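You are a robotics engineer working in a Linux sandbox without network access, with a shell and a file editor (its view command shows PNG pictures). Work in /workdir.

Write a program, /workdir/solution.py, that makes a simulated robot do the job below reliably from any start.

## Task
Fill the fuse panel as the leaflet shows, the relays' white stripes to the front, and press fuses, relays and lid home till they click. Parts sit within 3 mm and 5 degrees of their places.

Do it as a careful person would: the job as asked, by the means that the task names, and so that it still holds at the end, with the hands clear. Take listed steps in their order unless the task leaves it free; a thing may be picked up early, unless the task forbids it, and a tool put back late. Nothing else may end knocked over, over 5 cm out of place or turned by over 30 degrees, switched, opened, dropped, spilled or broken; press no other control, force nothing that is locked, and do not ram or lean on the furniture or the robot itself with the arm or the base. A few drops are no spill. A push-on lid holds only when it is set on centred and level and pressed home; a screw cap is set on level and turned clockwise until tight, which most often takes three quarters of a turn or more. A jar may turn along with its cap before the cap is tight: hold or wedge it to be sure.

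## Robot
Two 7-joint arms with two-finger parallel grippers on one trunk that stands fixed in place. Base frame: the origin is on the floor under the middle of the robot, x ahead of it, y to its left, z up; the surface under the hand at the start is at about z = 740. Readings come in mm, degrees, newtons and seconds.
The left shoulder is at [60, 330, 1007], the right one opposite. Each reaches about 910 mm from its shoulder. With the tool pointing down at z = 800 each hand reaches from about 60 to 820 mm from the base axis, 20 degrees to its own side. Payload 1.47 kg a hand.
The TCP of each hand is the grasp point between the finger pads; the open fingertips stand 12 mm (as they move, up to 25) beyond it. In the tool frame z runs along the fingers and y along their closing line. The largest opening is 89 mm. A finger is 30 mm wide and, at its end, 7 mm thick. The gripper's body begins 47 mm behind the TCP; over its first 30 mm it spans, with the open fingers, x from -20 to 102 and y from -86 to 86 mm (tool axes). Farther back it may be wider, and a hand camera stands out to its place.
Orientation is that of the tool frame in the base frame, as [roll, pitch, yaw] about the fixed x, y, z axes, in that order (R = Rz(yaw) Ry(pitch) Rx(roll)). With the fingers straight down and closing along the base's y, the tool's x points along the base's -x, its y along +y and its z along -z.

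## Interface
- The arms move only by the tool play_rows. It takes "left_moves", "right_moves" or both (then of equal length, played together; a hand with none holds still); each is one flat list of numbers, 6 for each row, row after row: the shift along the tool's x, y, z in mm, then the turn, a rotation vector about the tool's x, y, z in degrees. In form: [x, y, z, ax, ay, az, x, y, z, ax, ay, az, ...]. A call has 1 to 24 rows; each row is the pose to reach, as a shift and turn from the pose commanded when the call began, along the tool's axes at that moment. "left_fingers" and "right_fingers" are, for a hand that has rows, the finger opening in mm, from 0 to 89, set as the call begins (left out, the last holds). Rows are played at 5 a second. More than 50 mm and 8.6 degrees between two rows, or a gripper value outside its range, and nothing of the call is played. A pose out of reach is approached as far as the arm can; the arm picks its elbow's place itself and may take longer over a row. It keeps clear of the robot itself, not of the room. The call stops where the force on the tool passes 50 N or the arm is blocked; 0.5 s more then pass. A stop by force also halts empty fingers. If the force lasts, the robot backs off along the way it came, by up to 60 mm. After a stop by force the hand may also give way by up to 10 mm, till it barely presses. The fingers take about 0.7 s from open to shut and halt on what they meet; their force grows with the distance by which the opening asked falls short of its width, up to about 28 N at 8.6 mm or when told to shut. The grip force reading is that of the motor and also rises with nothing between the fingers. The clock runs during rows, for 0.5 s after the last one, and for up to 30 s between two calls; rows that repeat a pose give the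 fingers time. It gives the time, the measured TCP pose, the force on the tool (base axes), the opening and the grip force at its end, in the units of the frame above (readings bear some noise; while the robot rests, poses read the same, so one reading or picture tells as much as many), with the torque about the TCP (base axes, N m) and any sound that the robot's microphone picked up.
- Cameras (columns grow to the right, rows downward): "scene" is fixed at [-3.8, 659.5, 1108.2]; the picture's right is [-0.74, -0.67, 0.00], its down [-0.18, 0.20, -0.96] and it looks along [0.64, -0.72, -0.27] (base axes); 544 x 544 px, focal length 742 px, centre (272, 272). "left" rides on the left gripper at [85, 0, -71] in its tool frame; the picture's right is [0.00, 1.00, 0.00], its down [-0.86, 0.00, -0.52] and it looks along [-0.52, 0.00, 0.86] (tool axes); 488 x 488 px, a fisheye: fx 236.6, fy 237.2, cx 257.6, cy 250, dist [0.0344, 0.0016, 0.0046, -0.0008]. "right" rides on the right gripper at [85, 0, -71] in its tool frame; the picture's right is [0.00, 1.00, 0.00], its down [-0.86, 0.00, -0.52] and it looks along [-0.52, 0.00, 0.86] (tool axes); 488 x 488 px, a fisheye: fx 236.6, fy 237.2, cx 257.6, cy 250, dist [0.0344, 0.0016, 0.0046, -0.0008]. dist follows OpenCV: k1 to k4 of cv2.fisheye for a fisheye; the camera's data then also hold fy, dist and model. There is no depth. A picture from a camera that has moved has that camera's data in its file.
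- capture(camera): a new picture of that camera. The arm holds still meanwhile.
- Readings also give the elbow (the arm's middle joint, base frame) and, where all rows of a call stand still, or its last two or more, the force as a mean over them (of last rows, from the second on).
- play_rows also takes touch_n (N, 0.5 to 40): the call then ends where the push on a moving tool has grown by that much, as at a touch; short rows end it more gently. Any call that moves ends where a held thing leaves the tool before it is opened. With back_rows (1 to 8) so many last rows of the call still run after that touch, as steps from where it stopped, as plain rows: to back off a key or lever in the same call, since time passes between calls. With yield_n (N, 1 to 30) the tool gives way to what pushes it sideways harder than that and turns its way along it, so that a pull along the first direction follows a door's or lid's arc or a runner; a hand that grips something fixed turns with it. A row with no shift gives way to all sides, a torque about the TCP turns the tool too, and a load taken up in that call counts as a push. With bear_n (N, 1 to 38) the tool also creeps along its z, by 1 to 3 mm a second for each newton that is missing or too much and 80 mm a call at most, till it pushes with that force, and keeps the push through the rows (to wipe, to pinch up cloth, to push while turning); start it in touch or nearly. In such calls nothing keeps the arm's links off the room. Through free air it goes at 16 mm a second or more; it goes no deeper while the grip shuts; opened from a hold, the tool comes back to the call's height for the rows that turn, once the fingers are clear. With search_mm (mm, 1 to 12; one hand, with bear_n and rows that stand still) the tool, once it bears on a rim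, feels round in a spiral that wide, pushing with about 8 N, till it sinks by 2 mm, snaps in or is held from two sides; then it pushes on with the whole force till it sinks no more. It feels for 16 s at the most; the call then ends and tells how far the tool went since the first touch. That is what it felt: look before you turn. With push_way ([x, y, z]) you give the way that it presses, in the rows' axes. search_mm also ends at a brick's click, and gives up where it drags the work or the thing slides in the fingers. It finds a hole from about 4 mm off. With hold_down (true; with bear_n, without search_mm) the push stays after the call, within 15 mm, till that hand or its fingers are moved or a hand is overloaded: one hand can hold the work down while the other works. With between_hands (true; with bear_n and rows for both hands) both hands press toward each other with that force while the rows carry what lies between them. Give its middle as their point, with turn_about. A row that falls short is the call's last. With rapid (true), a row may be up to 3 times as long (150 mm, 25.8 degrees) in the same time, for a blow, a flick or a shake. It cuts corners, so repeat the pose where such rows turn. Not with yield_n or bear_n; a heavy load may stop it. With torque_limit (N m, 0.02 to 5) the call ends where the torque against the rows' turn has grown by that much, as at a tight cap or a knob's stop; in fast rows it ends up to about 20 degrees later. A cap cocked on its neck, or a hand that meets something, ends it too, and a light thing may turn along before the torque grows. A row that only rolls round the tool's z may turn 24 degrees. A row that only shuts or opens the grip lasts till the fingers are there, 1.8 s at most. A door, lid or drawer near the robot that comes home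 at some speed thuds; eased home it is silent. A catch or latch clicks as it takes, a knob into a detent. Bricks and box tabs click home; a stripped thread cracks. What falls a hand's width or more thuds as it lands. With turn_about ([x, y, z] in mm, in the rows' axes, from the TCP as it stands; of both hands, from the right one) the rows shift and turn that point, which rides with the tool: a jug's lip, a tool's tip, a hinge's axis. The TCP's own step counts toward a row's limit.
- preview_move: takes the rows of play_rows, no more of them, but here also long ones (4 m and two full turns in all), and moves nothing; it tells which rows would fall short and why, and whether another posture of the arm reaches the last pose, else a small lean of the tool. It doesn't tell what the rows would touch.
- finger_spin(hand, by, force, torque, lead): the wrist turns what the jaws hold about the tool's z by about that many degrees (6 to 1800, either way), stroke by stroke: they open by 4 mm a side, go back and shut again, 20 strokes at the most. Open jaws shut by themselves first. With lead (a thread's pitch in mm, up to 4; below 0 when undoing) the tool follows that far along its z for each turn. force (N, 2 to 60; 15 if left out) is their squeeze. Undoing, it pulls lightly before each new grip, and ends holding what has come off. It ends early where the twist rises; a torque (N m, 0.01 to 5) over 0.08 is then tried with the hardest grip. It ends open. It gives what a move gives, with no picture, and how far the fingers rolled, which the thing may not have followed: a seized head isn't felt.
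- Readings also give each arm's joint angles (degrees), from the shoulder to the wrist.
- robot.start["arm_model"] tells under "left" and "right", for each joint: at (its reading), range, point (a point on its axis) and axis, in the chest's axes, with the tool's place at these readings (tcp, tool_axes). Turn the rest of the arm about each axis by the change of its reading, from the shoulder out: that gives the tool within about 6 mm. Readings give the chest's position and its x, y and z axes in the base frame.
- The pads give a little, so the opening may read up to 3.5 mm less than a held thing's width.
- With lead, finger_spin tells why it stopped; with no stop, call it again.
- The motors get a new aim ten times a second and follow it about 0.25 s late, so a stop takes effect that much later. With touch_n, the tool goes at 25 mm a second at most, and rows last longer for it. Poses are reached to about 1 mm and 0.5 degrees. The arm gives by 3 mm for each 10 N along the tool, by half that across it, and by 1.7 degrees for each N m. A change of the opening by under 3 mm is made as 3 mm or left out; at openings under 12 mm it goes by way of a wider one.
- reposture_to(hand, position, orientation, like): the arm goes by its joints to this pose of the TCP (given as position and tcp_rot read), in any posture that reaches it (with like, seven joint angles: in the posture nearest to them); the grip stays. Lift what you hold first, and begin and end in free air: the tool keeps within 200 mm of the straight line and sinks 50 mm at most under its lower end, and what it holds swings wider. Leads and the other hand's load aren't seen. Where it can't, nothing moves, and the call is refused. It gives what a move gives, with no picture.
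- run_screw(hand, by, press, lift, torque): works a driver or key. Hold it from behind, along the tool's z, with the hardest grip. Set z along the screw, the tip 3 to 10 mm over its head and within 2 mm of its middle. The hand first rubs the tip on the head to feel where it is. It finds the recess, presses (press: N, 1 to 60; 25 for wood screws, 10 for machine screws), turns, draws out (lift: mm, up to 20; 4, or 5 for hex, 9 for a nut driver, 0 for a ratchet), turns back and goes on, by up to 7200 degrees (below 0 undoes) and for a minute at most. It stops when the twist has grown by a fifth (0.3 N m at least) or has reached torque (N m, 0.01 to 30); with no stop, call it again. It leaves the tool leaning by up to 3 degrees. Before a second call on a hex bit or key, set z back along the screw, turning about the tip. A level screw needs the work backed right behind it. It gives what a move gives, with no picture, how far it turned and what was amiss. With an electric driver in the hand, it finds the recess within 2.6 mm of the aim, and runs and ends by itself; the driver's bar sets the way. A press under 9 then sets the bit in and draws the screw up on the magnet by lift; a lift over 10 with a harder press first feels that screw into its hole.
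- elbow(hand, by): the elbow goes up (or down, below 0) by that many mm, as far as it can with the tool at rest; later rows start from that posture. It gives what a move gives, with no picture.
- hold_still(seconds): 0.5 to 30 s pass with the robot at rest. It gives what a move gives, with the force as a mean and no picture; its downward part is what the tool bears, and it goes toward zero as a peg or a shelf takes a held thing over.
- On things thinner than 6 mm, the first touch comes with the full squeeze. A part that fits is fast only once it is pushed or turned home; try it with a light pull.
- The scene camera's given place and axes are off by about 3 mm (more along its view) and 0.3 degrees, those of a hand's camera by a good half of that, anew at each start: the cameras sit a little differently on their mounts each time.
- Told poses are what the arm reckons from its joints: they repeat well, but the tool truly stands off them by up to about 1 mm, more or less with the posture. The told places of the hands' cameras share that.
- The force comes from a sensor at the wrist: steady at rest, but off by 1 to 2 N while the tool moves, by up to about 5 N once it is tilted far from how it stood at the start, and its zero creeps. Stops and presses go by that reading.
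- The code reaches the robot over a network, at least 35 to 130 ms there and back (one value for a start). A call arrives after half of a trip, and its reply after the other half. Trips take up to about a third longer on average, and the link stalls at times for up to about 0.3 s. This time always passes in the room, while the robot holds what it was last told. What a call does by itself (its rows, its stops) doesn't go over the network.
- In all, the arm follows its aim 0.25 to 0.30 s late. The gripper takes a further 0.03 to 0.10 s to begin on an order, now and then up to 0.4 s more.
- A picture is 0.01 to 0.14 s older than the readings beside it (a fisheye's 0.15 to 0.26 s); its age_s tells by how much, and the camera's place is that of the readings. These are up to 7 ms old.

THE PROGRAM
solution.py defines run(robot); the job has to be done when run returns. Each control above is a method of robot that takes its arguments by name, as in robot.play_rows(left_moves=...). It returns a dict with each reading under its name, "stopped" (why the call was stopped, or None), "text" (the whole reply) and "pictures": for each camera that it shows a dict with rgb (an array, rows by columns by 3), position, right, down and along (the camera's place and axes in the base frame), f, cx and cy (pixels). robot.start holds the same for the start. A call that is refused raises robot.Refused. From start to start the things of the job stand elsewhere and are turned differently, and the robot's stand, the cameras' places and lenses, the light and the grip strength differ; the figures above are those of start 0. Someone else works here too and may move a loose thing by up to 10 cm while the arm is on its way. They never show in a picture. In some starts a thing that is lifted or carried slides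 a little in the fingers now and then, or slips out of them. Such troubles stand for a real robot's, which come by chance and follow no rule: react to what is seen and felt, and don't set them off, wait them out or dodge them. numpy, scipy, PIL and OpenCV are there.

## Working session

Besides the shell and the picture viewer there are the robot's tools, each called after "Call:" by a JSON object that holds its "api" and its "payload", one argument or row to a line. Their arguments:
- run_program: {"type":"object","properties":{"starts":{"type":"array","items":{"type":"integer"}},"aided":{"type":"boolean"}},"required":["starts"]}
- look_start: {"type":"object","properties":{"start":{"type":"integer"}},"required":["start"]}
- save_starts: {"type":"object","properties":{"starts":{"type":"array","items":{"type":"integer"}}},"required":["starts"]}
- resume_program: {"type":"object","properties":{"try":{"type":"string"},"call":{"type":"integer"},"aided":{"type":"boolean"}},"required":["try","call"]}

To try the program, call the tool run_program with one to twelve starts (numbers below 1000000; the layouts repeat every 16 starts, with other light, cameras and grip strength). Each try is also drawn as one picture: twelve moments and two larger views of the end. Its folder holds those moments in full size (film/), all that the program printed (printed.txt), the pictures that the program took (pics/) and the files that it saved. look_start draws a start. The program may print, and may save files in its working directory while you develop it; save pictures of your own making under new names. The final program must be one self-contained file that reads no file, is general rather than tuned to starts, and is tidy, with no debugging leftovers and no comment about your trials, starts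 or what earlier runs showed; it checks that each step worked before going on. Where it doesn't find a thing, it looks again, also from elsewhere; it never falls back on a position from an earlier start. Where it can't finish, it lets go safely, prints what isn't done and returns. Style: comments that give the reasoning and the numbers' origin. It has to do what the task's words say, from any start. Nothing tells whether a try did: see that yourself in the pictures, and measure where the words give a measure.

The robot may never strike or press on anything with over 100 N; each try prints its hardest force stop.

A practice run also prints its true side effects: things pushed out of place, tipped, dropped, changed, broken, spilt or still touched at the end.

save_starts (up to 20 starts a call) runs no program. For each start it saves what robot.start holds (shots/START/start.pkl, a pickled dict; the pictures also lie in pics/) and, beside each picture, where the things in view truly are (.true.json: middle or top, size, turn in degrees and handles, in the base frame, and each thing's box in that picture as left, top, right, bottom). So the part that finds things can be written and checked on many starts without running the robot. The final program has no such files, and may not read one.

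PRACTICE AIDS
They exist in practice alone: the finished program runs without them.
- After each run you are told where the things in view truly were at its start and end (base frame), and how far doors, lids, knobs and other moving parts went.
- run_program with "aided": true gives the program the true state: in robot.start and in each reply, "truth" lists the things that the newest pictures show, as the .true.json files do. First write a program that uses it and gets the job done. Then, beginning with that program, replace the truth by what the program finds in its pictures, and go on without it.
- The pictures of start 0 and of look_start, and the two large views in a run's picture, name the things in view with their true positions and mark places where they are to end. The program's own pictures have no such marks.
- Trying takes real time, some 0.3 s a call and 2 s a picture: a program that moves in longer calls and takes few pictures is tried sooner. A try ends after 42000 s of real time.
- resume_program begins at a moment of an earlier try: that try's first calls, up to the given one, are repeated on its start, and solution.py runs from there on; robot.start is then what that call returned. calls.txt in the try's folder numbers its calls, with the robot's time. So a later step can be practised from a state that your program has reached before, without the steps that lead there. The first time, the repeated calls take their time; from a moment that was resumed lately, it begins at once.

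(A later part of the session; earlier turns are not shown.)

Call:
{"api": "run_program", "payload": {
  "starts": [400,401,402,403,404,405,406,407],
  "aided": true
}}

```text
start 400: the program ran to its end; ended at 1313 s after 1051 calls; force stops 3, the hardest at 51 N; side effects: none; picture: runs/042_start400/film.png
truly, at the start (base frame, mm): grey relay middle [468.0, -312.0, 759.0], turned -98.0 degrees; black relay middle [576.0, -398.0, 754.0], turned 116.0 degrees; green relay middle [446.0, -157.0, 759.0], turned -120.0 degrees; green maxi fuse middle [696.0, 168.0, 764.0], turned -122.0 degrees; blue maxi fuse middle [728.0, 219.0, 764.0], turned -122.0 degrees; red blade fuse middle [567.0, 234.0, 757.0], turned -82.0 degrees; orange blade fuse middle [529.0, 182.0, 757.0], turned -82.0 degrees; yellow blade fuse middle [579.0, 143.0, 757.0], turned -82.0 degrees; blue blade fuse middle [517.0, 273.0, 757.0], turned -82.0 degrees; blue blade fuse middle [573.0, 188.0, 757.0], turned -82.0 degrees; white blade fuse middle [536.0, 137.0, 757.0], turned -82.0 degrees; red blade fuse middle [523.0, 228.0, 757.0], turned -82.0 degrees; yellow blade fuse middle [560.0, 279.0, 757.0], turned -82.0 degrees; panel lid middle [714.0, -313.0, 772.0], turned -92.0 degrees; long fuse holder middle [548.0, 208.0, 747.0], turned -82.0 degrees; short fuse holder middle [712.0, 194.0, 750.0], turned -122.0 degrees
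truly, at the end (base frame, mm): grey relay middle [670.0, 36.0, 784.0], turned -90.0 degrees; black relay middle [670.0, -30.0, 784.0], turned -90.0 degrees; green relay middle [670.0, -96.0, 784.0], turned -90.0 degrees; green maxi fuse middle [628.0, -105.0, 781.0], turned -90.0 degrees; blue maxi fuse middle [601.0, -105.0, 781.0], turned -90.0 degrees; red blade fuse middle [601.0, -15.0, 779.0], turned -90.0 degrees; orange blade fuse middle [628.0, 19.0, 779.0], turned -90.0 degrees; yellow blade fuse middle [601.0, -49.0, 780.0], turned -90.0 degrees; blue blade fuse middle [628.0, -49.0, 779.0], turned -90.0 degrees; blue blade fuse middle [601.0, 53.0, 779.0], turned -90.0 degrees; white blade fuse middle [601.0, 19.0, 779.0], turned -90.0 degrees; red blade fuse middle [628.0, 53.0, 779.0], turned -90.0 degrees; yellow blade fuse middle [628.0, -15.0, 780.0], turned -90.0 degrees; panel lid middle [640.0, -30.0, 796.0], turned -90.0 degrees

start 401: the program ran to its end; ended at 1157 s after 971 calls; force stops 0; side effects: none; picture: runs/042_start401/film.png
truly, at the start (base frame, mm): grey relay middle [599.0, -334.0, 759.0], turned -123.0 degrees; black relay middle [536.0, -332.0, 759.0], turned -117.0 degrees; green relay middle [570.0, -230.0, 754.0], turned -92.0 degrees; green maxi fuse middle [730.0, 88.0, 764.0], turned -88.0 degrees; blue maxi fuse middle [728.0, 148.0, 764.0], turned -88.0 degrees; red blade fuse middle [615.0, 206.0, 757.0], turned -61.0 degrees; orange blade fuse middle [600.0, 144.0, 757.0], turned -61.0 degrees; yellow blade fuse middle [660.0, 126.0, 757.0], turned -61.0 degrees; blue blade fuse middle [554.0, 224.0, 757.0], turned -61.0 degrees; blue blade fuse middle [638.0, 166.0, 757.0],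 turned -61.0 degrees; white blade fuse middle [622.0, 104.0, 757.0], turned -61.0 degrees; red blade fuse middle [577.0, 184.0, 757.0], turned -61.0 degrees; yellow blade fuse middle [593.0, 246.0, 757.0], turned -61.0 degrees; panel lid middle [781.0, -336.0, 772.0], turned -109.0 degrees; long fuse holder middle [607.0, 175.0, 747.0], turned -61.0 degrees; short fuse holder middle [729.0, 118.0, 750.0], turned -88.0 degrees
truly, at the end (base frame, mm): grey relay middle [720.0, -14.0, 784.0], turned -90.0 degrees; black relay middle [720.0, -80.0, 784.0], turned -90.0 degrees; green relay middle [720.0, -146.0, 784.0], turned -90.0 degrees; green maxi fuse middle [678.0, -155.0, 781.0], turned -90.0 degrees; blue maxi fuse middle [651.0, -155.0, 781.0], turned -90.0 degrees; red blade fuse middle [651.0, -65.0, 779.0], turned -90.0 degrees; orange blade fuse middle [678.0, -31.0, 779.0], turned -90.0 degrees; yellow blade fuse middle [678.0, -65.0, 779.0], turned -90.0 degrees; blue blade fuse middle [651.0, 3.0, 779.0], turned -90.0 degrees; blue blade fuse middle [678.0, -99.0, 779.0], turned -90.0 degrees; white blade fuse middle [651.0, -31.0, 779.0], turned -90.0 degrees; red blade fuse middle [678.0, 3.0, 779.0], turned -90.0 degrees; yellow blade fuse middle [651.0, -99.0, 779.0], turned -90.0 degrees; panel lid middle [690.0, -80.0, 796.0], turned -90.0 degrees

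start 402: the program crashed; ended at 3773 s after 3999 calls; force stops 0; side effects: fb relay is still touched; picture: runs/042_start402/film.png
truly, at the start (base frame, mm): grey relay middle [470.0, -318.0, 759.0], turned -123.0 degrees; black relay middle [479.0, -491.0, 754.0], turned -87.0 degrees; green relay middle [489.0, -405.0, 759.0], turned -125.0 degrees; green maxi fuse middle [799.0, 34.0, 764.0], turned -61.0 degrees; blue maxi fuse middle [770.0, 86.0, 764.0], turned -61.0 degrees; red blade fuse middle [540.0, 35.0, 757.0], turned -118.0 degrees; orange blade fuse middle [480.0, 15.0, 757.0], turned -118.0 degrees; yellow blade fuse middle [497.0, -46.0, 757.0], turned -118.0 degrees; blue blade fuse middle [523.0, 96.0, 757.0], turned -118.0 degrees; blue blade fuse middle [518.0, -5.0, 757.0], turned -118.0 degrees; white blade fuse middle [458.0, -25.0, 757.0], turned -118.0 degrees; red blade fuse middle [501.0, 56.0, 757.0], turned -118.0 degrees; yellow blade fuse middle [562.0, 76.0, 757.0], turned -118.0 degrees; panel lid middle [658.0, -505.0, 772.0], turned -98.0 degrees; long fuse holder middle [510.0, 25.0, 747.0], turned -118.0 degrees; leaflet middle [941.0, -258.0, 873.0], turned -74.0 degrees
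truly, at the end (base frame, mm): grey relay middle [674.0, -104.0, 795.0], turned -90.0 degrees; black relay middle [479.0, -491.0, 754.0], turned -87.0 degrees; green relay middle [489.0, -405.0, 759.0], turned -125.0 degrees; green maxi fuse middle [799.0, 34.0, 764.0], turned -61.0 degrees; blue maxi fuse middle [770.0, 86.0, 764.0], turned -61.0 degrees; red blade fuse middle [540.0, 35.0, 757.0], turned -118.0 degrees; orange blade fuse middle [480.0, 15.0, 757.0], turned -118.0 degrees; yellow blade fuse middle [497.0, -46.0, 757.0], turned -118.0 degrees; blue blade fuse middle [523.0, 96.0, 757.0], turned -118.0 degrees; blue blade fuse middle [518.0, -5.0, 757.0], turned -118.0 degrees; white blade fuse middle [458.0, -25.0, 757.0], turned -118.0 degrees; red blade fuse middle [501.0, 56.0, 757.0], turned -118.0 degrees; yellow blade fuse middle [562.0, 76.0, 757.0], turned -118.0 degrees; panel lid middle [658.0, -505.0, 772.0], turned -98.0 degrees; short fuse holder middle [784.0, 60.0, 750.0], turned -61.0 degrees; long fuse holder middle [510.0, 25.0, 747.0], turned -118.0 degrees
budget spent

start 403: the program ran to its end; ended at 1191 s after 953 calls; force stops 1, the hardest at 56 N; side effects: none; picture: runs/042_start403/film.png
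truly, at the start (base frame, mm): grey relay middle [508.0, -232.0, 759.0], turned -79.0 degrees; black relay middle [526.0, -290.0, 759.0], turned -109.0 degrees; green relay middle [561.0, -169.0, 759.0], turned -84.0 degrees; green maxi fuse middle [798.0, 223.0, 764.0], turned -65.0 degrees; blue maxi fuse middle [773.0, 278.0, 764.0], turned -65.0 degrees; red blade fuse middle [530.0, 218.0, 757.0], turned -68.0 degrees; orange blade fuse middle [507.0, 159.0, 757.0], turned -68.0 degrees; yellow blade fuse middle [565.0, 133.0, 757.0], turned -68.0 degrees; blue blade fuse middle [472.0, 244.0, 757.0], turned -68.0 degrees; blue blade fuse middle [547.0, 176.0, 757.0], turned -68.0 degrees; white blade fuse middle [524.0, 117.0, 757.0], turned -68.0 degrees; red blade fuse middle [489.0, 202.0, 757.0], turned -68.0 degrees; yellow blade fuse middle [513.0, 261.0, 757.0], turned -68.0 degrees; panel lid middle [708.0, -272.0, 772.0], turned -85.0 degrees; long fuse holder middle [518.0, 189.0, 747.0], turned -68.0 degrees
truly, at the end (base frame, mm): grey relay middle [720.0, 36.0, 784.0], turned -90.0 degrees; black relay middle [720.0, -30.0, 784.0], turned -90.0 degrees; green relay middle [720.0, -96.0, 784.0], turned -90.0 degrees; green maxi fuse middle [678.0, -105.0, 781.0], turned -90.0 degrees; blue maxi fuse middle [651.0, -105.0, 781.0], turned -90.0 degrees; red blade fuse middle [651.0, -15.0, 779.0], turned -90.0 degrees; orange blade fuse middle [678.0, 19.0, 779.0], turned -90.0 degrees; yellow blade fuse middle [651.0, -49.0, 779.0], turned -90.0 degrees; blue blade fuse middle [678.0, -49.0, 779.0], turned -90.0 degrees; blue blade fuse middle [651.0, 53.0, 779.0], turned -90.0 degrees; white blade fuse middle [651.0, 19.0, 779.0], turned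 -90.0 degrees; red blade fuse middle [678.0, 53.0, 779.0], turned -90.0 degrees; yellow blade fuse middle [678.0, -15.0, 779.0], turned -90.0 degrees; panel lid middle [690.0, -30.0, 796.0], turned -90.0 degrees

start 404: the program ran to its end; ended at 1207 s after 931 calls; force stops 0; side effects: none; picture: runs/042_start404/film.png
truly, at the start (base frame, mm): grey relay middle [582.0, -183.0, 759.0], turned -61.0 degrees; black relay middle [468.0, -255.0, 759.0], turned -125.0 degrees; green relay middle [595.0, -285.0, 754.0], turned 146.0 degrees; green maxi fuse middle [754.0, 206.0, 764.0], turned -99.0 degrees; blue maxi fuse middle [764.0, 265.0, 764.0], turned -99.0 degrees; red blade fuse middle [576.0, 199.0, 757.0], turned -58.0 degrees; orange blade fuse middle [563.0, 137.0, 757.0], turned -58.0 degrees; yellow blade fuse middle [625.0, 121.0, 757.0], turned -58.0 degrees; blue blade fuse middle [514.0, 215.0, 757.0], turned -58.0 degrees; blue blade fuse middle [600.0, 160.0, 757.0], turned -58.0 degrees; white blade fuse middle [587.0, 98.0, 757.0], turned -58.0 degrees; red blade fuse middle [539.0, 176.0, 757.0], turned -58.0 degrees; yellow blade fuse middle [552.0, 238.0, 757.0], turned -58.0 degrees; panel lid middle [719.0, -295.0, 772.0], turned -81.0 degrees; long fuse holder middle [569.0, 168.0, 747.0], turned -58.0 degrees
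truly, at the end (base frame, mm): grey relay middle [720.0, 36.0, 784.0], turned -90.0 degrees; black relay middle [720.0, -30.0, 784.0], turned -90.0 degrees; green relay middle [720.0, -96.0, 784.0], turned -90.0 degrees; green maxi fuse middle [678.0, -105.0, 780.0], turned -90.0 degrees; blue maxi fuse middle [651.0, -105.0, 782.0], turned -90.0 degrees; red blade fuse middle [651.0, -15.0, 779.0], turned -90.0 degrees; orange blade fuse middle [678.0, 19.0, 779.0], turned -90.0 degrees; yellow blade fuse middle [678.0, -15.0, 780.0], turned -90.0 degrees; blue blade fuse middle [651.0, 53.0, 779.0], turned -90.0 degrees; blue blade fuse middle [678.0, -49.0, 779.0], turned -90.0 degrees; white blade fuse middle [651.0, 19.0, 779.0], turned -90.0 degrees; red blade fuse middle [678.0, 53.0, 779.0], turned -90.0 degrees; yellow blade fuse middle [651.0, -49.0, 779.0], turned -90.0 degrees; panel lid middle [690.0, -30.0, 796.0], turned -90.0 degrees

start 405: the program ran to its end; ended at 1376 s after 1083 calls; force stops 1, the hardest at 50 N; side effects: none; picture: runs/042_start405/film.png
truly, at the start (base frame, mm): grey relay middle [531.0, -202.0, 759.0], turned -85.0 degrees; black relay middle [650.0, -267.0, 754.0], turned -148.0 degrees; green relay middle [608.0, -202.0, 759.0], turned -89.0 degrees; green maxi fuse middle [818.0, 152.0, 764.0], turned -99.0 degrees; blue maxi fuse middle [828.0, 211.0, 764.0], turned -99.0 degrees; red blade fuse middle [635.0, 230.0, 757.0], turned -75.0 degrees; orange blade fuse middle [605.0, 174.0, 757.0], turned -75.0 degrees; yellow blade fuse middle [659.0, 142.0, 757.0], turned -75.0 degrees; blue blade fuse middle [580.0, 263.0, 757.0], turned -75.0 degrees; blue blade fuse middle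 [647.0, 186.0, 757.0], turned -75.0 degrees; white blade fuse middle [617.0, 130.0, 757.0], turned -75.0 degrees; red blade fuse middle [592.0, 219.0, 757.0], turned -75.0 degrees; yellow blade fuse middle [623.0, 275.0, 757.0], turned -75.0 degrees; panel lid middle [784.0, -288.0, 772.0], turned -72.0 degrees; long fuse holder middle [620.0, 202.0, 747.0], turned -75.0 degrees
truly, at the end (base frame, mm): grey relay middle [720.0, 36.0, 784.0], turned -90.0 degrees; black relay middle [720.0, -30.0, 784.0], turned -90.0 degrees; green relay middle [720.0, -96.0, 784.0], turned -90.0 degrees; green maxi fuse middle [678.0, -105.0, 781.0], turned -90.0 degrees; blue maxi fuse middle [651.0, -105.0, 781.0], turned -90.0 degrees; red blade fuse middle [678.0, 53.0, 779.0], turned -90.0 degrees; orange blade fuse middle [678.0, 19.0, 779.0], turned -90.0 degrees; yellow blade fuse middle [678.0, -15.0, 779.0], turned -90.0 degrees; blue blade fuse middle [651.0, 53.0, 779.0], turned -90.0 degrees; blue blade fuse middle [678.0, -49.0, 779.0], turned -90.0 degrees; white blade fuse middle [651.0, 19.0, 780.0], turned -90.0 degrees; red blade fuse middle [651.0, -15.0, 780.0], turned -90.0 degrees; yellow blade fuse middle [651.0, -49.0, 779.0], turned -90.0 degrees; panel lid middle [690.0, -30.0, 796.0], turned -90.0 degrees

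start 406: the program ran to its end; ended at 1288 s after 1071 calls; force stops 2, the hardest at 50 N; side effects: none; picture: runs/042_start406/film.png
truly, at the start (base frame, mm): grey relay middle [500.0, -255.0, 759.0], turned -96.0 degrees; black relay middle [547.0, -418.0, 759.0], turned -121.0 degrees; green relay middle [422.0, -202.0, 759.0], turned -57.0 degrees; green maxi fuse middle [797.0, 173.0, 764.0], turned -105.0 degrees; blue maxi fuse middle [812.0, 231.0, 764.0], turned -105.0 degrees; red blade fuse middle [593.0, 216.0, 757.0], turned -59.0 degrees; orange blade fuse middle [579.0, 154.0, 757.0], turned -59.0 degrees; yellow blade fuse middle [640.0, 137.0, 757.0], turned -59.0 degrees; blue blade fuse middle [532.0, 233.0, 757.0], turned -59.0 degrees; blue blade fuse middle [617.0, 176.0, 757.0], turned -59.0 degrees; white blade fuse middle [602.0, 114.0, 757.0], turned -59.0 degrees; red blade fuse middle [555.0, 194.0, 757.0], turned -59.0 degrees; yellow blade fuse middle [570.0, 256.0, 757.0], turned -59.0 degrees; panel lid middle [714.0, -343.0, 772.0], turned -95.0 degrees; long fuse holder middle [586.0, 185.0, 747.0], turned -59.0 degrees
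truly, at the end (base frame, mm): grey relay middle [670.0, -14.0, 784.0], turned -90.0 degrees; black relay middle [670.0, -80.0, 784.0], turned -90.0 degrees; green relay middle [670.0, -146.0, 784.0], turned -90.0 degrees; green maxi fuse middle [628.0, -155.0, 780.0], turned 90.0 degrees; blue maxi fuse middle [601.0, -155.0, 781.0], turned -90.0 degrees; red blade fuse middle [601.0, -65.0, 779.0], turned -90.0 degrees; orange blade fuse middle [628.0, -31.0, 779.0], turned -90.0 degrees; yellow blade fuse middle [628.0, -65.0, 779.0], turned -90.0 degrees; blue blade fuse middle [601.0, 3.0, 779.0], turned -90.0 degrees; blue blade fuse middle [628.0, -99.0, 779.0], turned -90.0 degrees; white blade fuse middle [601.0, -31.0, 779.0], turned -90.0 degrees; red blade fuse middle [628.0, 3.0, 780.0], turned -90.0 degrees; yellow blade fuse middle [601.0, -99.0, 780.0], turned -90.0 degrees; panel lid middle [640.0, -80.0, 796.0], turned -90.0 degrees

start 407: the program ran to its end; ended at 1383 s after 1048 calls; force stops 1, the hardest at 50 N; side effects: none; picture: runs/042_start407/film.png
truly, at the start (base frame, mm): grey relay middle [432.0, -293.0, 759.0], turned -121.0 degrees; black relay middle [473.0, -384.0, 754.0], turned -116.0 degrees; green relay middle [489.0, -201.0, 759.0], turned -79.0 degrees; green maxi fuse middle [644.0, 152.0, 764.0], turned -127.0 degrees; blue maxi fuse middle [680.0, 200.0, 764.0], turned -127.0 degrees; red blade fuse middle [528.0, 258.0, 757.0], turned -104.0 degrees; orange blade fuse middle [474.0, 224.0, 757.0], turned -104.0 degrees; yellow blade fuse middle [505.0, 169.0, 757.0], turned -104.0 degrees; blue blade fuse middle [497.0, 314.0, 757.0], turned -104.0 degrees; blue blade fuse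 middle [517.0, 213.0, 757.0], turned -104.0 degrees; white blade fuse middle [463.0, 180.0, 757.0], turned -104.0 degrees; red blade fuse middle [486.0, 269.0, 757.0], turned -104.0 degrees; yellow blade fuse middle [540.0, 303.0, 757.0], turned -104.0 degrees; panel lid middle [652.0, -334.0, 772.0], turned -98.0 degrees; long fuse holder middle [501.0, 241.0, 747.0], turned -104.0 degrees; short fuse holder middle [662.0, 176.0, 750.0], turned -127.0 degrees
truly, at the end (base frame, mm): grey relay middle [670.0, 36.0, 785.0], turned -90.0 degrees; black relay middle [670.0, -30.0, 785.0], turned -90.0 degrees; green relay middle [670.0, -96.0, 784.0], turned -90.0 degrees; green maxi fuse middle [628.0, -105.0, 781.0], turned -90.0 degrees; blue maxi fuse middle [601.0, -105.0, 782.0], turned -90.0 degrees; red blade fuse middle [601.0, -15.0, 779.0], turned -90.0 degrees; orange blade fuse middle [628.0, 19.0, 779.0], turned -90.0 degrees; yellow blade fuse middle [628.0, -15.0, 779.0], turned -90.0 degrees; blue blade fuse middle [628.0, -49.0, 779.0], turned -90.0 degrees; blue blade fuse middle [601.0, 53.0, 779.0], turned -90.0 degrees; white blade fuse middle [601.0, 19.0, 779.0], turned -90.0 degrees; red blade fuse middle [628.0, 53.0, 779.0], turned -90.0 degrees; yellow blade fuse middle [601.0, -49.0, 778.0], turned -90.0 degrees; panel lid middle [640.0, -30.0, 796.0], turned -90.0 degrees; long fuse holder middle [501.0, 241.0, 747.0], turned -104.0 degrees
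```

```bash
cd /workdir; ls runs | tail -12; wc -l runs/042_start402/trace.txt; head -120 runs/042_start402/trace.txt | cut -c1-220
```

```text
041_start341
041_start342
041_start345
041_start349
042_start400
042_start401
042_start402
042_start403
042_start404
042_start405
042_start406
042_start407
348 runs/042_start402/trace.txt
[0 0s] survey 0
[34 54s] calib True left -1.32 -1.83 1.72 -0.03 -0.07 -0.05 639.2 -171.6 776.0 -89.87
[49 77s] calib True right -0.21 2.52 1.41 0.10 -0.28 0.08 639.2 -172.9 776.0 -89.79
[49 77s] ===== relay grey -66 30.3
[62 92s] examine [12, 13, 14] 478 -487 (2.0 1.9) sure 0.00 at 479.3 -490.7 753.3 yaw -177 tilt 90 | err 9.3 -172.7 -5.7 yaw -123.0 tilt 0
[74 107s] examine [15, 16, 17] 491 -395 (1.4 1.4) sure 0.00 at 489.3 -404.6 758.4 yaw -125 tilt 0 | err 19.3 -86.6 -0.6 yaw -123.0 tilt 0
[86 121s] examine [18, 19, 20] 472 -318 (1.4 1.4) sure 1.00 at 470.1 -316.9 757.5 yaw -123 tilt 0 | err 0.1 1.1 -1.5 yaw -123.0 tilt 0
[93 136s] picked #21 right lean 10 head -33 (1.5) w 27.9 at 469.9 -317.3 757.8 yaw -123 tilt 0 | err -0.1 -0.3 -29.2 yaw -123.0 tilt 0 q -41 2 44 148 -17 23 51
[95 139s] >>> grey relay: it slipped out of the fingers
[95 139s]   lost at 482 -181 842 right stopped in row 5 (right hand): the held thing left the tool; the commanded pose is now the measured one
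[114 161s] examine [23, 24, 25] 477 -247 (1.4 1.4) sure 1.00 at 477.5 -244.5 757.6 yaw -111 tilt 0 | err -0.5 0.5 -1.4 yaw -111.0 tilt 0
[121 175s] picked #26 right lean 10 head -21 (1.7) w 27.9 at 477.7 -244.7 758.0 yaw -111 tilt 0 | err 0.7 1.3 -29.0 yaw -111.0 tilt 0 q -28 5 40 145 -21 24 52
[125 180s] measure #27 (2.1) tip moved 0.0 0.1 -0.1 turn -0.0 1.1 0.0 at 489.0 -108.4 837.3 yaw -90 tilt 1 | err -0.0 0.6 -0.7 yaw -90.0 tilt 0
[129 185s]   panel #28 ('2.3 2.1 3.8', np.float64(-0.25))
[148 201s] press miss xy -0.0 0.4 | 6.5/3 6.5/6 6.5/9 6.5/11 6.5/12 6.4/15 6.4/18 side 2.8 drift 0.9 true 671 -106 795 t1
[163 214s] press miss xy 0.1 -0.0 | 10.7/3 10.7/4 10.6/7 10.6/7 10.6/11 10.4/13 10.4/17 side 3.5 drift 1.3 true 669 -106 795 t1
[178 227s] press miss xy -0.0 -0.2 | 10.6/4 10.4/5 10.4/7 10.4/9 10.4/10 10.3/16 10.5/16 side 2.4 drift 1.1 true 670 -106 795 t1
[193 240s] press miss xy 0.2 -0.4 | 10.7/4 10.6/4 10.6/7 10.6/10 10.6/11 10.5/16 10.5/16 side 2.4 drift 0.9 true 667 -106 795 t1
[198 245s] measure #29 (2.1) tip moved -2.2 -0.3 -0.5 turn -0.1 -5.9 0.0 at 488.3 -107.4 840.9 yaw -90 tilt 6 | err 1.3 0.6 2.9 yaw -90.0 tilt 1
[202 251s]   panel #30 ('0.3 -0.3 0.5', np.float64(0.16))
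[216 263s] press miss xy -0.1 0.1 | 14.7/4 14.7/6 14.7/9 14.7/9 14.7/12 14.7/15 14.7/18 side 2.6 drift 1.3 true 667 -108 796 t5
[231 276s] press miss xy 0.9 0.3 | 10.7/3 10.7/4 10.7/7 10.7/10 10.7/11 10.7/16 10.7/16 side 3.2 drift 2.1 true 669 -109 796 t5
[246 289s] press miss xy 0.3 0.3 | 10.7/3 10.7/4 10.7/7 10.7/9 10.7/12 10.7/16 10.7/18 side 2.7 drift 1.7 true 671 -108 796 t5
[260 301s] press miss xy -0.3 0.5 | 10.6/3 10.6/6 10.6/6 10.6/9 10.6/12 10.6/15 10.6/17 side 3.0 drift 0.7 true 668 -108 796 t5
[275 314s] press miss xy -0.3 -0.6 | 10.5/2 10.5/5 10.5/8 10.5/10 10.5/11 10.5/16 10.5/18 side 2.6 drift 1.2 true 668 -111 796 t4
[290 326s] press miss xy -0.5 -0.0 | 10.7/2 10.7/6 10.8/7 10.8/10 10.8/11 10.8/16 10.8/17 side 2.7 drift 0.8 true 669 -106 796 t5
[306 340s] press miss xy 0.8 0.1 | 10.5/3 10.5/4 10.5/7 10.5/9 10.5/11 10.5/16 10.5/20 side 3.9 drift 1.3 true 673 -109 796 t4
[311 346s] measure #31 (2.2) tip moved 2.3 0.4 1.0 turn 0.0 7.2 -0.0 at 489.8 -108.9 836.9 yaw -90 tilt 7 | err -0.2 0.1 -1.1 yaw -90.0 tilt 4
[315 351s]   panel #32 ('1.3 0.3 1.4', np.float64(-0.25))
[330 364s] press miss xy 0.1 -0.0 | 11.9/3 11.9/6 11.9/7 11.9/9 11.8/11 11.8/14 11.7/16 side 2.3 drift 0.5 true 671 -107 796 t3
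[345 377s] press miss xy 0.2 -0.2 | 10.8/3 10.7/5 10.7/7 10.7/9 10.7/12 10.6/14 10.7/16 side 3.1 drift 1.7 true 670 -108 795 t3
[360 389s] press miss xy -0.2 0.2 | 10.7/4 10.7/6 10.7/9 10.6/9 10.6/12 10.6/16 10.5/17 side 2.8 drift 1.1 true 673 -108 795 t3
[375 402s] press miss xy 0.2 0.2 | 10.9/3 10.5/5 10.5/7 10.5/10 10.5/11 10.4/14 10.4/17 side 2.4 drift 0.7 true 670 -107 796 t2
[391 416s] press miss xy 0.1 0.2 | 10.8/4 10.8/5 10.8/7 10.8/10 10.7/10 10.7/15 10.6/18 side 3.0 drift 0.8 true 672 -110 795 t3
[406 429s] press miss xy 0.1 0.3 | 10.6/3 10.7/5 10.7/7 10.7/9 10.6/9 10.6/14 10.5/18 side 3.7 drift 0.5 true 672 -105 795 t3
[421 442s] press miss xy 0.2 -0.4 | 10.9/3 10.8/6 10.8/7 10.8/9 10.7/11 10.7/14 10.6/17 side 2.2 drift 1.1 true 675 -108 795 t3
[435 454s] press miss xy 0.3 -0.4 | 10.6/3 10.6/4 10.6/7 10.5/10 10.5/10 10.4/16 10.4/17 side 2.9 drift 0.9 true 668 -108 795 t3
[450 466s] press miss xy 0.3 0.2 | 10.6/4 10.5/5 10.5/8 10.5/10 10.5/11 10.4/15 10.4/17 side 2.8 drift 0.9 true 673 -109 795 t3
[465 479s] press miss xy 0.0 0.3 | 10.8/3 10.5/5 10.5/7 10.5/10 10.5/12 10.4/15 10.4/17 side 2.7 drift 0.9 true 669 -105 795 t3
[480 492s] press miss xy 0.5 0.1 | 10.5/3 10.4/4 10.5/7 10.4/9 10.4/10 10.3/15 10.3/16 side 2.8 drift 1.4 true 670 -110 795 t2
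[485 498s] measure #33 (2.3) tip moved 2.8 -0.0 0.4 turn 0.0 3.5 -0.0 at 491.1 -107.5 835.6 yaw -90 tilt 3 | err 0.1 0.5 0.6 yaw -90.0 tilt 3
[489 503s]   panel #34 ('0.4 0.3 0.6', np.float64(0.2))
[504 516s] press miss xy 0.6 0.3 | 11.7/4 11.8/6 11.8/8 11.8/10 11.8/12 11.7/15 11.6/18 side 2.8 drift 1.2 true 669 -108 796 t6
[518 528s] press miss xy 0.5 0.0 | 11.8/2 11.8/5 11.8/8 11.8/9 11.8/11 11.7/14 11.7/17 side 2.9 drift 1.7 true 670 -108 796 t6
[532 540s] press miss xy -0.3 0.1 | 11.6/3 11.6/5 11.6/8 11.6/8 11.6/11 11.6/13 11.6/16 side 2.6 drift 0.5 true 668 -107 797 t6
[546 553s] press miss xy 0.4 0.5 | 11.6/4 11.6/4 11.6/7 11.6/9 11.6/10 11.5/14 11.5/19 side 2.6 drift 1.2 true 669 -109 796 t6
[560 565s] press miss xy -0.2 0.7 | 11.6/2 11.8/5 11.8/7 11.8/9 11.8/11 11.8/14 11.7/19 side 1.8 drift 0.8 true 669 -105 796 t6
[574 577s] press miss xy 0.2 -0.4 | 11.5/4 11.5/6 11.4/8 11.4/10 11.4/12 11.4/16 11.4/19 side 3.6 drift 1.4 true 672 -108 796 t6
[587 588s] press miss xy 0.6 0.1 | 11.5/2 11.5/4 11.5/6 11.5/9 11.5/11 11.4/14 11.4/17 side 3.3 drift 1.3 true 665 -108 796 t6
[601 600s] press miss xy 0.1 0.0 | 11.3/2 11.3/5 11.3/6 11.3/9 11.3/12 11.3/14 11.3/17 side 3.9 drift 1.2 true 670 -110 796 t6
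[614 611s] press miss xy 0.0 0.4 | 11.6/2 11.6/6 11.5/8 11.5/10 11.5/12 11.5/14 11.5/18 side 3.8 drift 0.8 true 667 -105 796 t6
[626 622s] press miss xy 0.8 0.6 | 11.6/2 11.6/5 11.5/7 11.5/9 11.5/12 11.6/16 side 3.2 drift 2.1 true 667 -110 796 t6
[640 634s] press miss xy -0.3 -0.5 | 11.5/2 11.5/6 11.5/7 11.5/9 11.5/11 11.4/14 11.4/16 side 2.4 drift 0.8 true 670 -106 796 t6
[641 635s] >>> grey relay: it does not find its way in
[648 648s] put down 605 -15 lean 4 head 30 q -3 42 44 88 -33 59 19
[664 670s] examine [35, 36, 37] 601 -15 (1.5 1.4) sure 1.00 at 602.7 -15.8 757.9 yaw -61 tilt 0 | err -0.3 1.2 -1.1 yaw -60.0 tilt 0
[672 685s] picked #38 right lean 10 head 30 (1.4) w 27.9 at 602.6 -16.3 758.2 yaw -60 tilt 0 | err -0.4 0.7 -28.8 yaw -60.0 tilt 0 q -4 42 40 98 -38 43 24
[676 690s] measure #39 (2.1) tip moved 0.2 0.1 0.2 turn 0.2 1.1 -0.1 at 489.2 -107.4 835.4 yaw -90 tilt 1 | err -0.8 0.6 -1.6 yaw -90.0 tilt 0
[680 695s]   panel #40 ('2.5 2.1 4.1', np.float64(0.07))
[698 711s] press miss xy 0.1 -0.2 | 6.1/4 6.1/7 6.1/9 6.0/10 6.0/12 6.0/16 6.0/16 side 2.3 drift 1.4 true 671 -106 795 t1
[712 723s] press miss xy 0.5 0.4 | 10.6/3 10.6/6 10.6/7 10.5/9 10.5/12 10.5/15 10.5/17 side 3.0 drift 0.7 true 670 -105 795 t1
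[727 736s] press miss xy 0.4 -0.0 | 10.7/2 10.7/4 10.6/6 10.6/9 10.6/10 10.5/15 10.5/18 side 2.6 drift 1.2 true 671 -106 796 t1
[741 748s] press miss xy -0.1 -0.3 | 10.8/4 10.5/6 10.4/7 10.4/10 10.4/12 10.3/15 10.3/19 side 4.5 drift 1.2 true 666 -106 795 t1
[746 753s] measure #41 (2.1) tip moved -3.8 -0.0 -0.6 turn 0.0 -10.9 -0.0 at 488.7 -108.4 840.1 yaw -90 tilt 11 | err 1.7 0.6 3.1 yaw -90.0 tilt 1
[750 759s]   panel #42 ('1.2 4.5 2.5', np.float64(-0.01))
[764 771s] press miss xy 0.0 -0.0 | 13.4/2 13.4/5 13.4/7 13.4/9 13.4/11 13.4/14 13.4/17 side 2.4 drift 1.8 true 667 -103 797 t10
[780 784s] press miss xy 0.7 0.1 | 10.8/3 10.8/4 10.8/7 10.8/10 10.8/11 10.8/15 10.8/19 side 2.4 drift 1.2 true 670 -103 796 t10
[794 796s] press miss xy 0.3 0.7 | 10.7/3 10.7/4 10.7/7 10.7/9 10.7/10 10.7/14 10.7/17 side 2.2 drift 1.1 true 672 -103 796 t10
[809 809s] press miss xy 0.2 -0.5 | 10.8/3 10.8/6 10.8/8 10.8/9 10.8/11 10.8/15 10.8/18 side 2.1 drift 0.6 true 668 -103 796 t10
[822 820s] press miss xy 0.4 0.8 | 10.7/2 10.7/3 10.7/6 10.7/9 10.7/11 10.7/14 10.6/17 side 2.8 drift 1.5 true 669 -105 796 t10
[837 833s] press miss xy 0.8 0.3 | 10.7/3 10.7/5 10.7/7 10.7/9 10.7/11 10.6/15 10.6/19 side 2.5 drift 1.6 true 669 -101 796 t10
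[851 845s] press miss xy -0.0 0.3 | 10.5/3 10.6/5 10.6/6 10.6/9 10.6/10 10.6/14 10.6/17 side 3.1 drift 0.7 true 674 -103 796 t10
[856 851s] measure #43 (2.4) tip moved 2.7 0.1 0.2 turn -0.1 7.6 0.1 at 489.2 -107.3 839.6 yaw -90 tilt 8 | err 0.2 0.7 1.6 yaw -90.0 tilt 10
[860 856s]   panel #44 ('0.7 -0.3 0.8', np.float64(-0.07))
[874 868s] press miss xy 0.5 -0.3 | 11.9/2 11.9/5 11.9/5 11.9/9 11.9/11 12.0/15 12.0/16 side 2.6 drift 0.7 true 669 -108 795 t2
[887 880s] press miss xy 0.4 -0.3 | 11.7/3 11.7/5 11.7/7 11.7/9 11.7/10 11.7/15 11.8/17 side 1.7 drift 1.0 true 671 -108 795 t2
[900 891s] press miss xy 0.1 0.3 | 11.8/5 11.8/6 11.9/9 11.9/11 11.9/13 11.9/17 side 2.4 drift 1.4 true 667 -108 795 t2
[914 903s] press miss xy 0.7 0.0 | 11.7/3 11.7/5 11.7/7 11.7/9 11.7/10 11.7/15 11.7/16 side 2.2 drift 0.8 true 669 -110 795 t2
[927 914s] press miss xy 0.2 0.3 | 11.6/5 11.7/6 11.7/9 11.7/12 11.7/14 11.7/17 side 3.0 drift 1.1 true 669 -106 795 t2
[940 925s] press miss xy 0.3 0.1 | 11.8/5 11.8/6 11.8/9 11.9/11 11.8/14 11.9/18 side 2.5 drift 1.0 true 672 -108 795 t2
[953 936s] press miss xy 0.1 -0.3 | 11.6/3 11.6/5 11.6/8 11.6/9 11.6/11 11.6/15 11.6/17 side 2.5 drift 1.7 true 664 -109 795 t2
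[967 948s] press miss xy 0.8 0.3 | 11.7/3 11.7/4 11.7/8 11.7/10 11.7/11 11.7/15 11.7/17 side 2.4 drift 1.6 true 670 -110 795 t2
[980 959s] press miss xy -0.0 -0.2 | 11.6/3 11.6/5 11.7/8 11.7/9 11.7/11 11.7/15 11.7/18 side 2.0 drift 1.1 true 666 -106 795 t2
[993 970s] press miss xy 0.1 -0.1 | 11.5/5 11.8/6 11.8/8 11.8/11 11.8/11 11.8/17 side 3.3 drift 0.9 true 667 -110 795 t1
[1006 982s] press miss xy 0.3 0.3 | 11.7/5 11.7/6 11.7/9 11.7/12 11.7/13 11.7/17 side 2.8 drift 1.1 true 671 -106 795 t2
[1012 988s] measure #45 (2.2) tip moved 0.2 0.0 0.9 turn -0.1 2.1 0.1 at 489.2 -107.1 838.7 yaw -90 tilt 2 | err 0.2 -0.1 -0.3 yaw -90.0 tilt 2
[1016 994s]   panel #46 ('2.0 2.4 3.5', np.float64(0.06))
[1034 1009s] press miss xy -0.2 0.5 | 7.9/3 7.6/5 7.6/7 7.6/10 7.6/10 7.6/14 7.6/16 side 3.2 drift 0.8 true 671 -105 795 t0
[1049 1022s] press miss xy 0.0 -0.4 | 10.5/4 10.5/5 10.5/7 10.5/10 10.5/11 10.5/15 10.5/16 side 1.6 drift 0.6 true 669 -105 795 t0
[1063 1034s] press miss xy 0.2 0.1 | 10.6/4 10.6/6 10.6/7 10.6/9 10.6/12 10.6/16 10.6/18 side 2.4 drift 1.1 true 670 -105 795 t0
[1078 1047s] press miss xy 0.9 -0.2 | 10.4/3 10.4/4 10.4/7 10.3/10 10.3/10 10.4/16 10.4/16 side 2.8 drift 0.7 true 667 -105 795 t0
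[1091 1058s] press miss xy -0.1 0.2 | 10.7/4 10.6/6 10.6/8 10.6/10 10.6/13 10.6/16 side 2.5 drift 1.5 true 668 -107 795 t0
[1106 1071s] press miss xy -0.2 0.7 | 10.3/3 10.2/6 10.2/7 10.2/9 10.2/12 10.2/16 10.2/18 side 2.2 drift 0.9 true 668 -103 796 t0
[1120 1083s] press miss xy 0.1 -0.3 | 10.4/3 10.3/5 10.3/7 10.3/10 10.3/11 10.3/15 10.3/17 side 2.5 drift 0.6 true 672 -105 795 t1
[1134 1095s] press miss xy 0.1 0.2 | 10.4/2 10.4/6 10.4/6 10.4/9 10.4/11 10.4/14 10.4/18 side 3.1 drift 1.1 true 665 -105 795 t0
[1149 1107s] press miss xy 0.1 0.1 | 10.4/3 10.4/5 10.4/8 10.4/10 10.3/11 10.3/16 10.3/17 side 2.3 drift 1.2 true 670 -108 795 t1
[1164 1120s] press miss xy 0.8 0.8 | 10.4/3 10.4/6 10.4/9 10.4/9 10.3/12 10.4/15 10.3/17 side 3.0 drift 1.5 true 667 -103 795 t0
[1178 1132s] press miss xy 0.4 0.1 | 10.5/3 10.4/5 10.4/7 10.4/10 10.4/11 10.4/15 10.5/17 side 2.3 drift 0.9 true 667 -107 795 t0
[1179 1133s] >>> grey relay: it does not find its way in
[1186 1146s] put down 605 -15 lean 10 head 30 q -8 38 46 97 -36 49 22
[1202 1168s] examine [47, 48, 49] 601 -15 (1.5 1.4) sure 1.00 at 602.9 -15.1 758.4 yaw -61 tilt 0 | err -0.1 1.9 -0.6 yaw -60.0 tilt 0
[1210 1183s] picked #50 right lean 10 head 29 (1.5) w 27.9 at 603.4 -15.9 758.7 yaw -61 tilt 0 | err 0.4 0.1 -29.3 yaw -61.0 tilt 1 q -4 42 42 98 -40 44 26
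[1214 1188s] measure #51 (2.1) tip moved 0.6 0.1 0.2 turn 0.1 0.9 -0.1 at 489.9 -108.0 835.1 yaw -90 tilt 1 | err -0.1 0.0 -0.9 yaw -90.0 tilt 1
[1218 1193s]   panel #52 ('2.4 3.2 4.2', np.float64(-0.11))
[1237 1209s] press miss xy 0.2 0.5 | 6.3/4 6.3/6 6.5/8 6.5/9 6.5/12 6.4/15 6.3/18 side 2.5 drift 1.6 true 671 -105 796 t2
[1252 1222s] press miss xy -0.4 0.6 | 10.8/3 10.7/5 10.6/6 10.6/10 10.6/11 10.7/14 10.6/16 side 2.6 drift 1.1 true 668 -105 795 t1
[1267 1235s] press miss xy -0.4 0.1 | 10.6/4 10.6/6 10.6/8 10.5/9 10.5/12 10.4/16 10.4/17 side 2.8 drift 1.2 true 670 -105 795 t1
[1282 1248s] press miss xy 0.5 -0.1 | 10.6/3 10.6/5 10.6/6 10.6/10 10.5/12 10.5/16 10.4/18 side 2.7 drift 1.3 true 667 -105 796 t1
[1287 1254s] measure #53 (2.1) tip moved -2.5 -0.4 -0.9 turn -0.1 -7.3 -0.0 at 489.8 -106.8 840.0 yaw -90 tilt 7 | err 1.8 1.2 4.0 yaw -90.0 tilt 1
[1291 1259s]   panel #54 ('1.7 4.1 3.0', np.float64(-0.2))
[1304 1270s] press miss xy 0.3 0.2 | 13.2/3 13.2/6 13.2/9 13.2/11 13.2/12 13.2/17 side 2.8 drift 1.4 true 669 -104 796 t6
[1319 1283s] press miss xy 0.2 -0.1 | 10.8/4 10.7/6 10.7/7 10.7/9 10.7/12 10.7/15 10.7/18 side 2.2 drift 0.6 true 670 -104 796 t6
[1334 1296s] press miss xy 0.3 -0.2 | 10.7/4 10.7/7 10.7/8 10.8/10 10.8/12 10.8/16 10.8/17 side 2.4 drift 0.5 true 672 -104 796 t6
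[1348 1308s] press miss xy 0.1 0.4 | 10.7/3 10.5/4 10.5/7 10.5/9 10.5/12 10.5/16 10.5/18 side 1.7 drift 0.9 true 668 -104 796 t6
[1362 1320s] press miss xy 0.3 -0.4 | 10.5/4 10.5/4 10.5/8 10.5/10 10.5/12 10.5/16 10.5/18 side 2.6 drift 0.9 true 670 -106 796 t6
[1376 1332s] press miss xy -0.5 -0.1 | 10.6/4 10.6/6 10.6/7 10.6/9 10.6/11 10.6/16 10.6/18 side 1.6 drift 1.2 true 669 -103 796 t6
[1390 1344s] press miss xy 0.2 0.4 | 10.4/3 10.5/4 10.5/7 10.5/8 10.5/10 10.5/15 10.5/17 side 2.7 drift 0.5 true 674 -104 796 t6
[1395 1349s] measure #55 (2.3) tip moved 3.3 0.4 1.7 turn 0.1 8.4 -0.1 at 490.2 -108.8 837.7 yaw -90 tilt 8 | err 1.2 0.2 0.7 yaw -90.0 tilt 6
[1399 1355s]   panel #56 ('1.2 3.0 1.2', np.float64(-0.25))
[1414 1367s] press miss xy 0.6 0.1 | 11.7/5 11.7/8 11.6/8 11.6/11 11.6/14 11.6/16 11.6/16 side 2.6 drift 1.3 true 668 -105 795 t2
```

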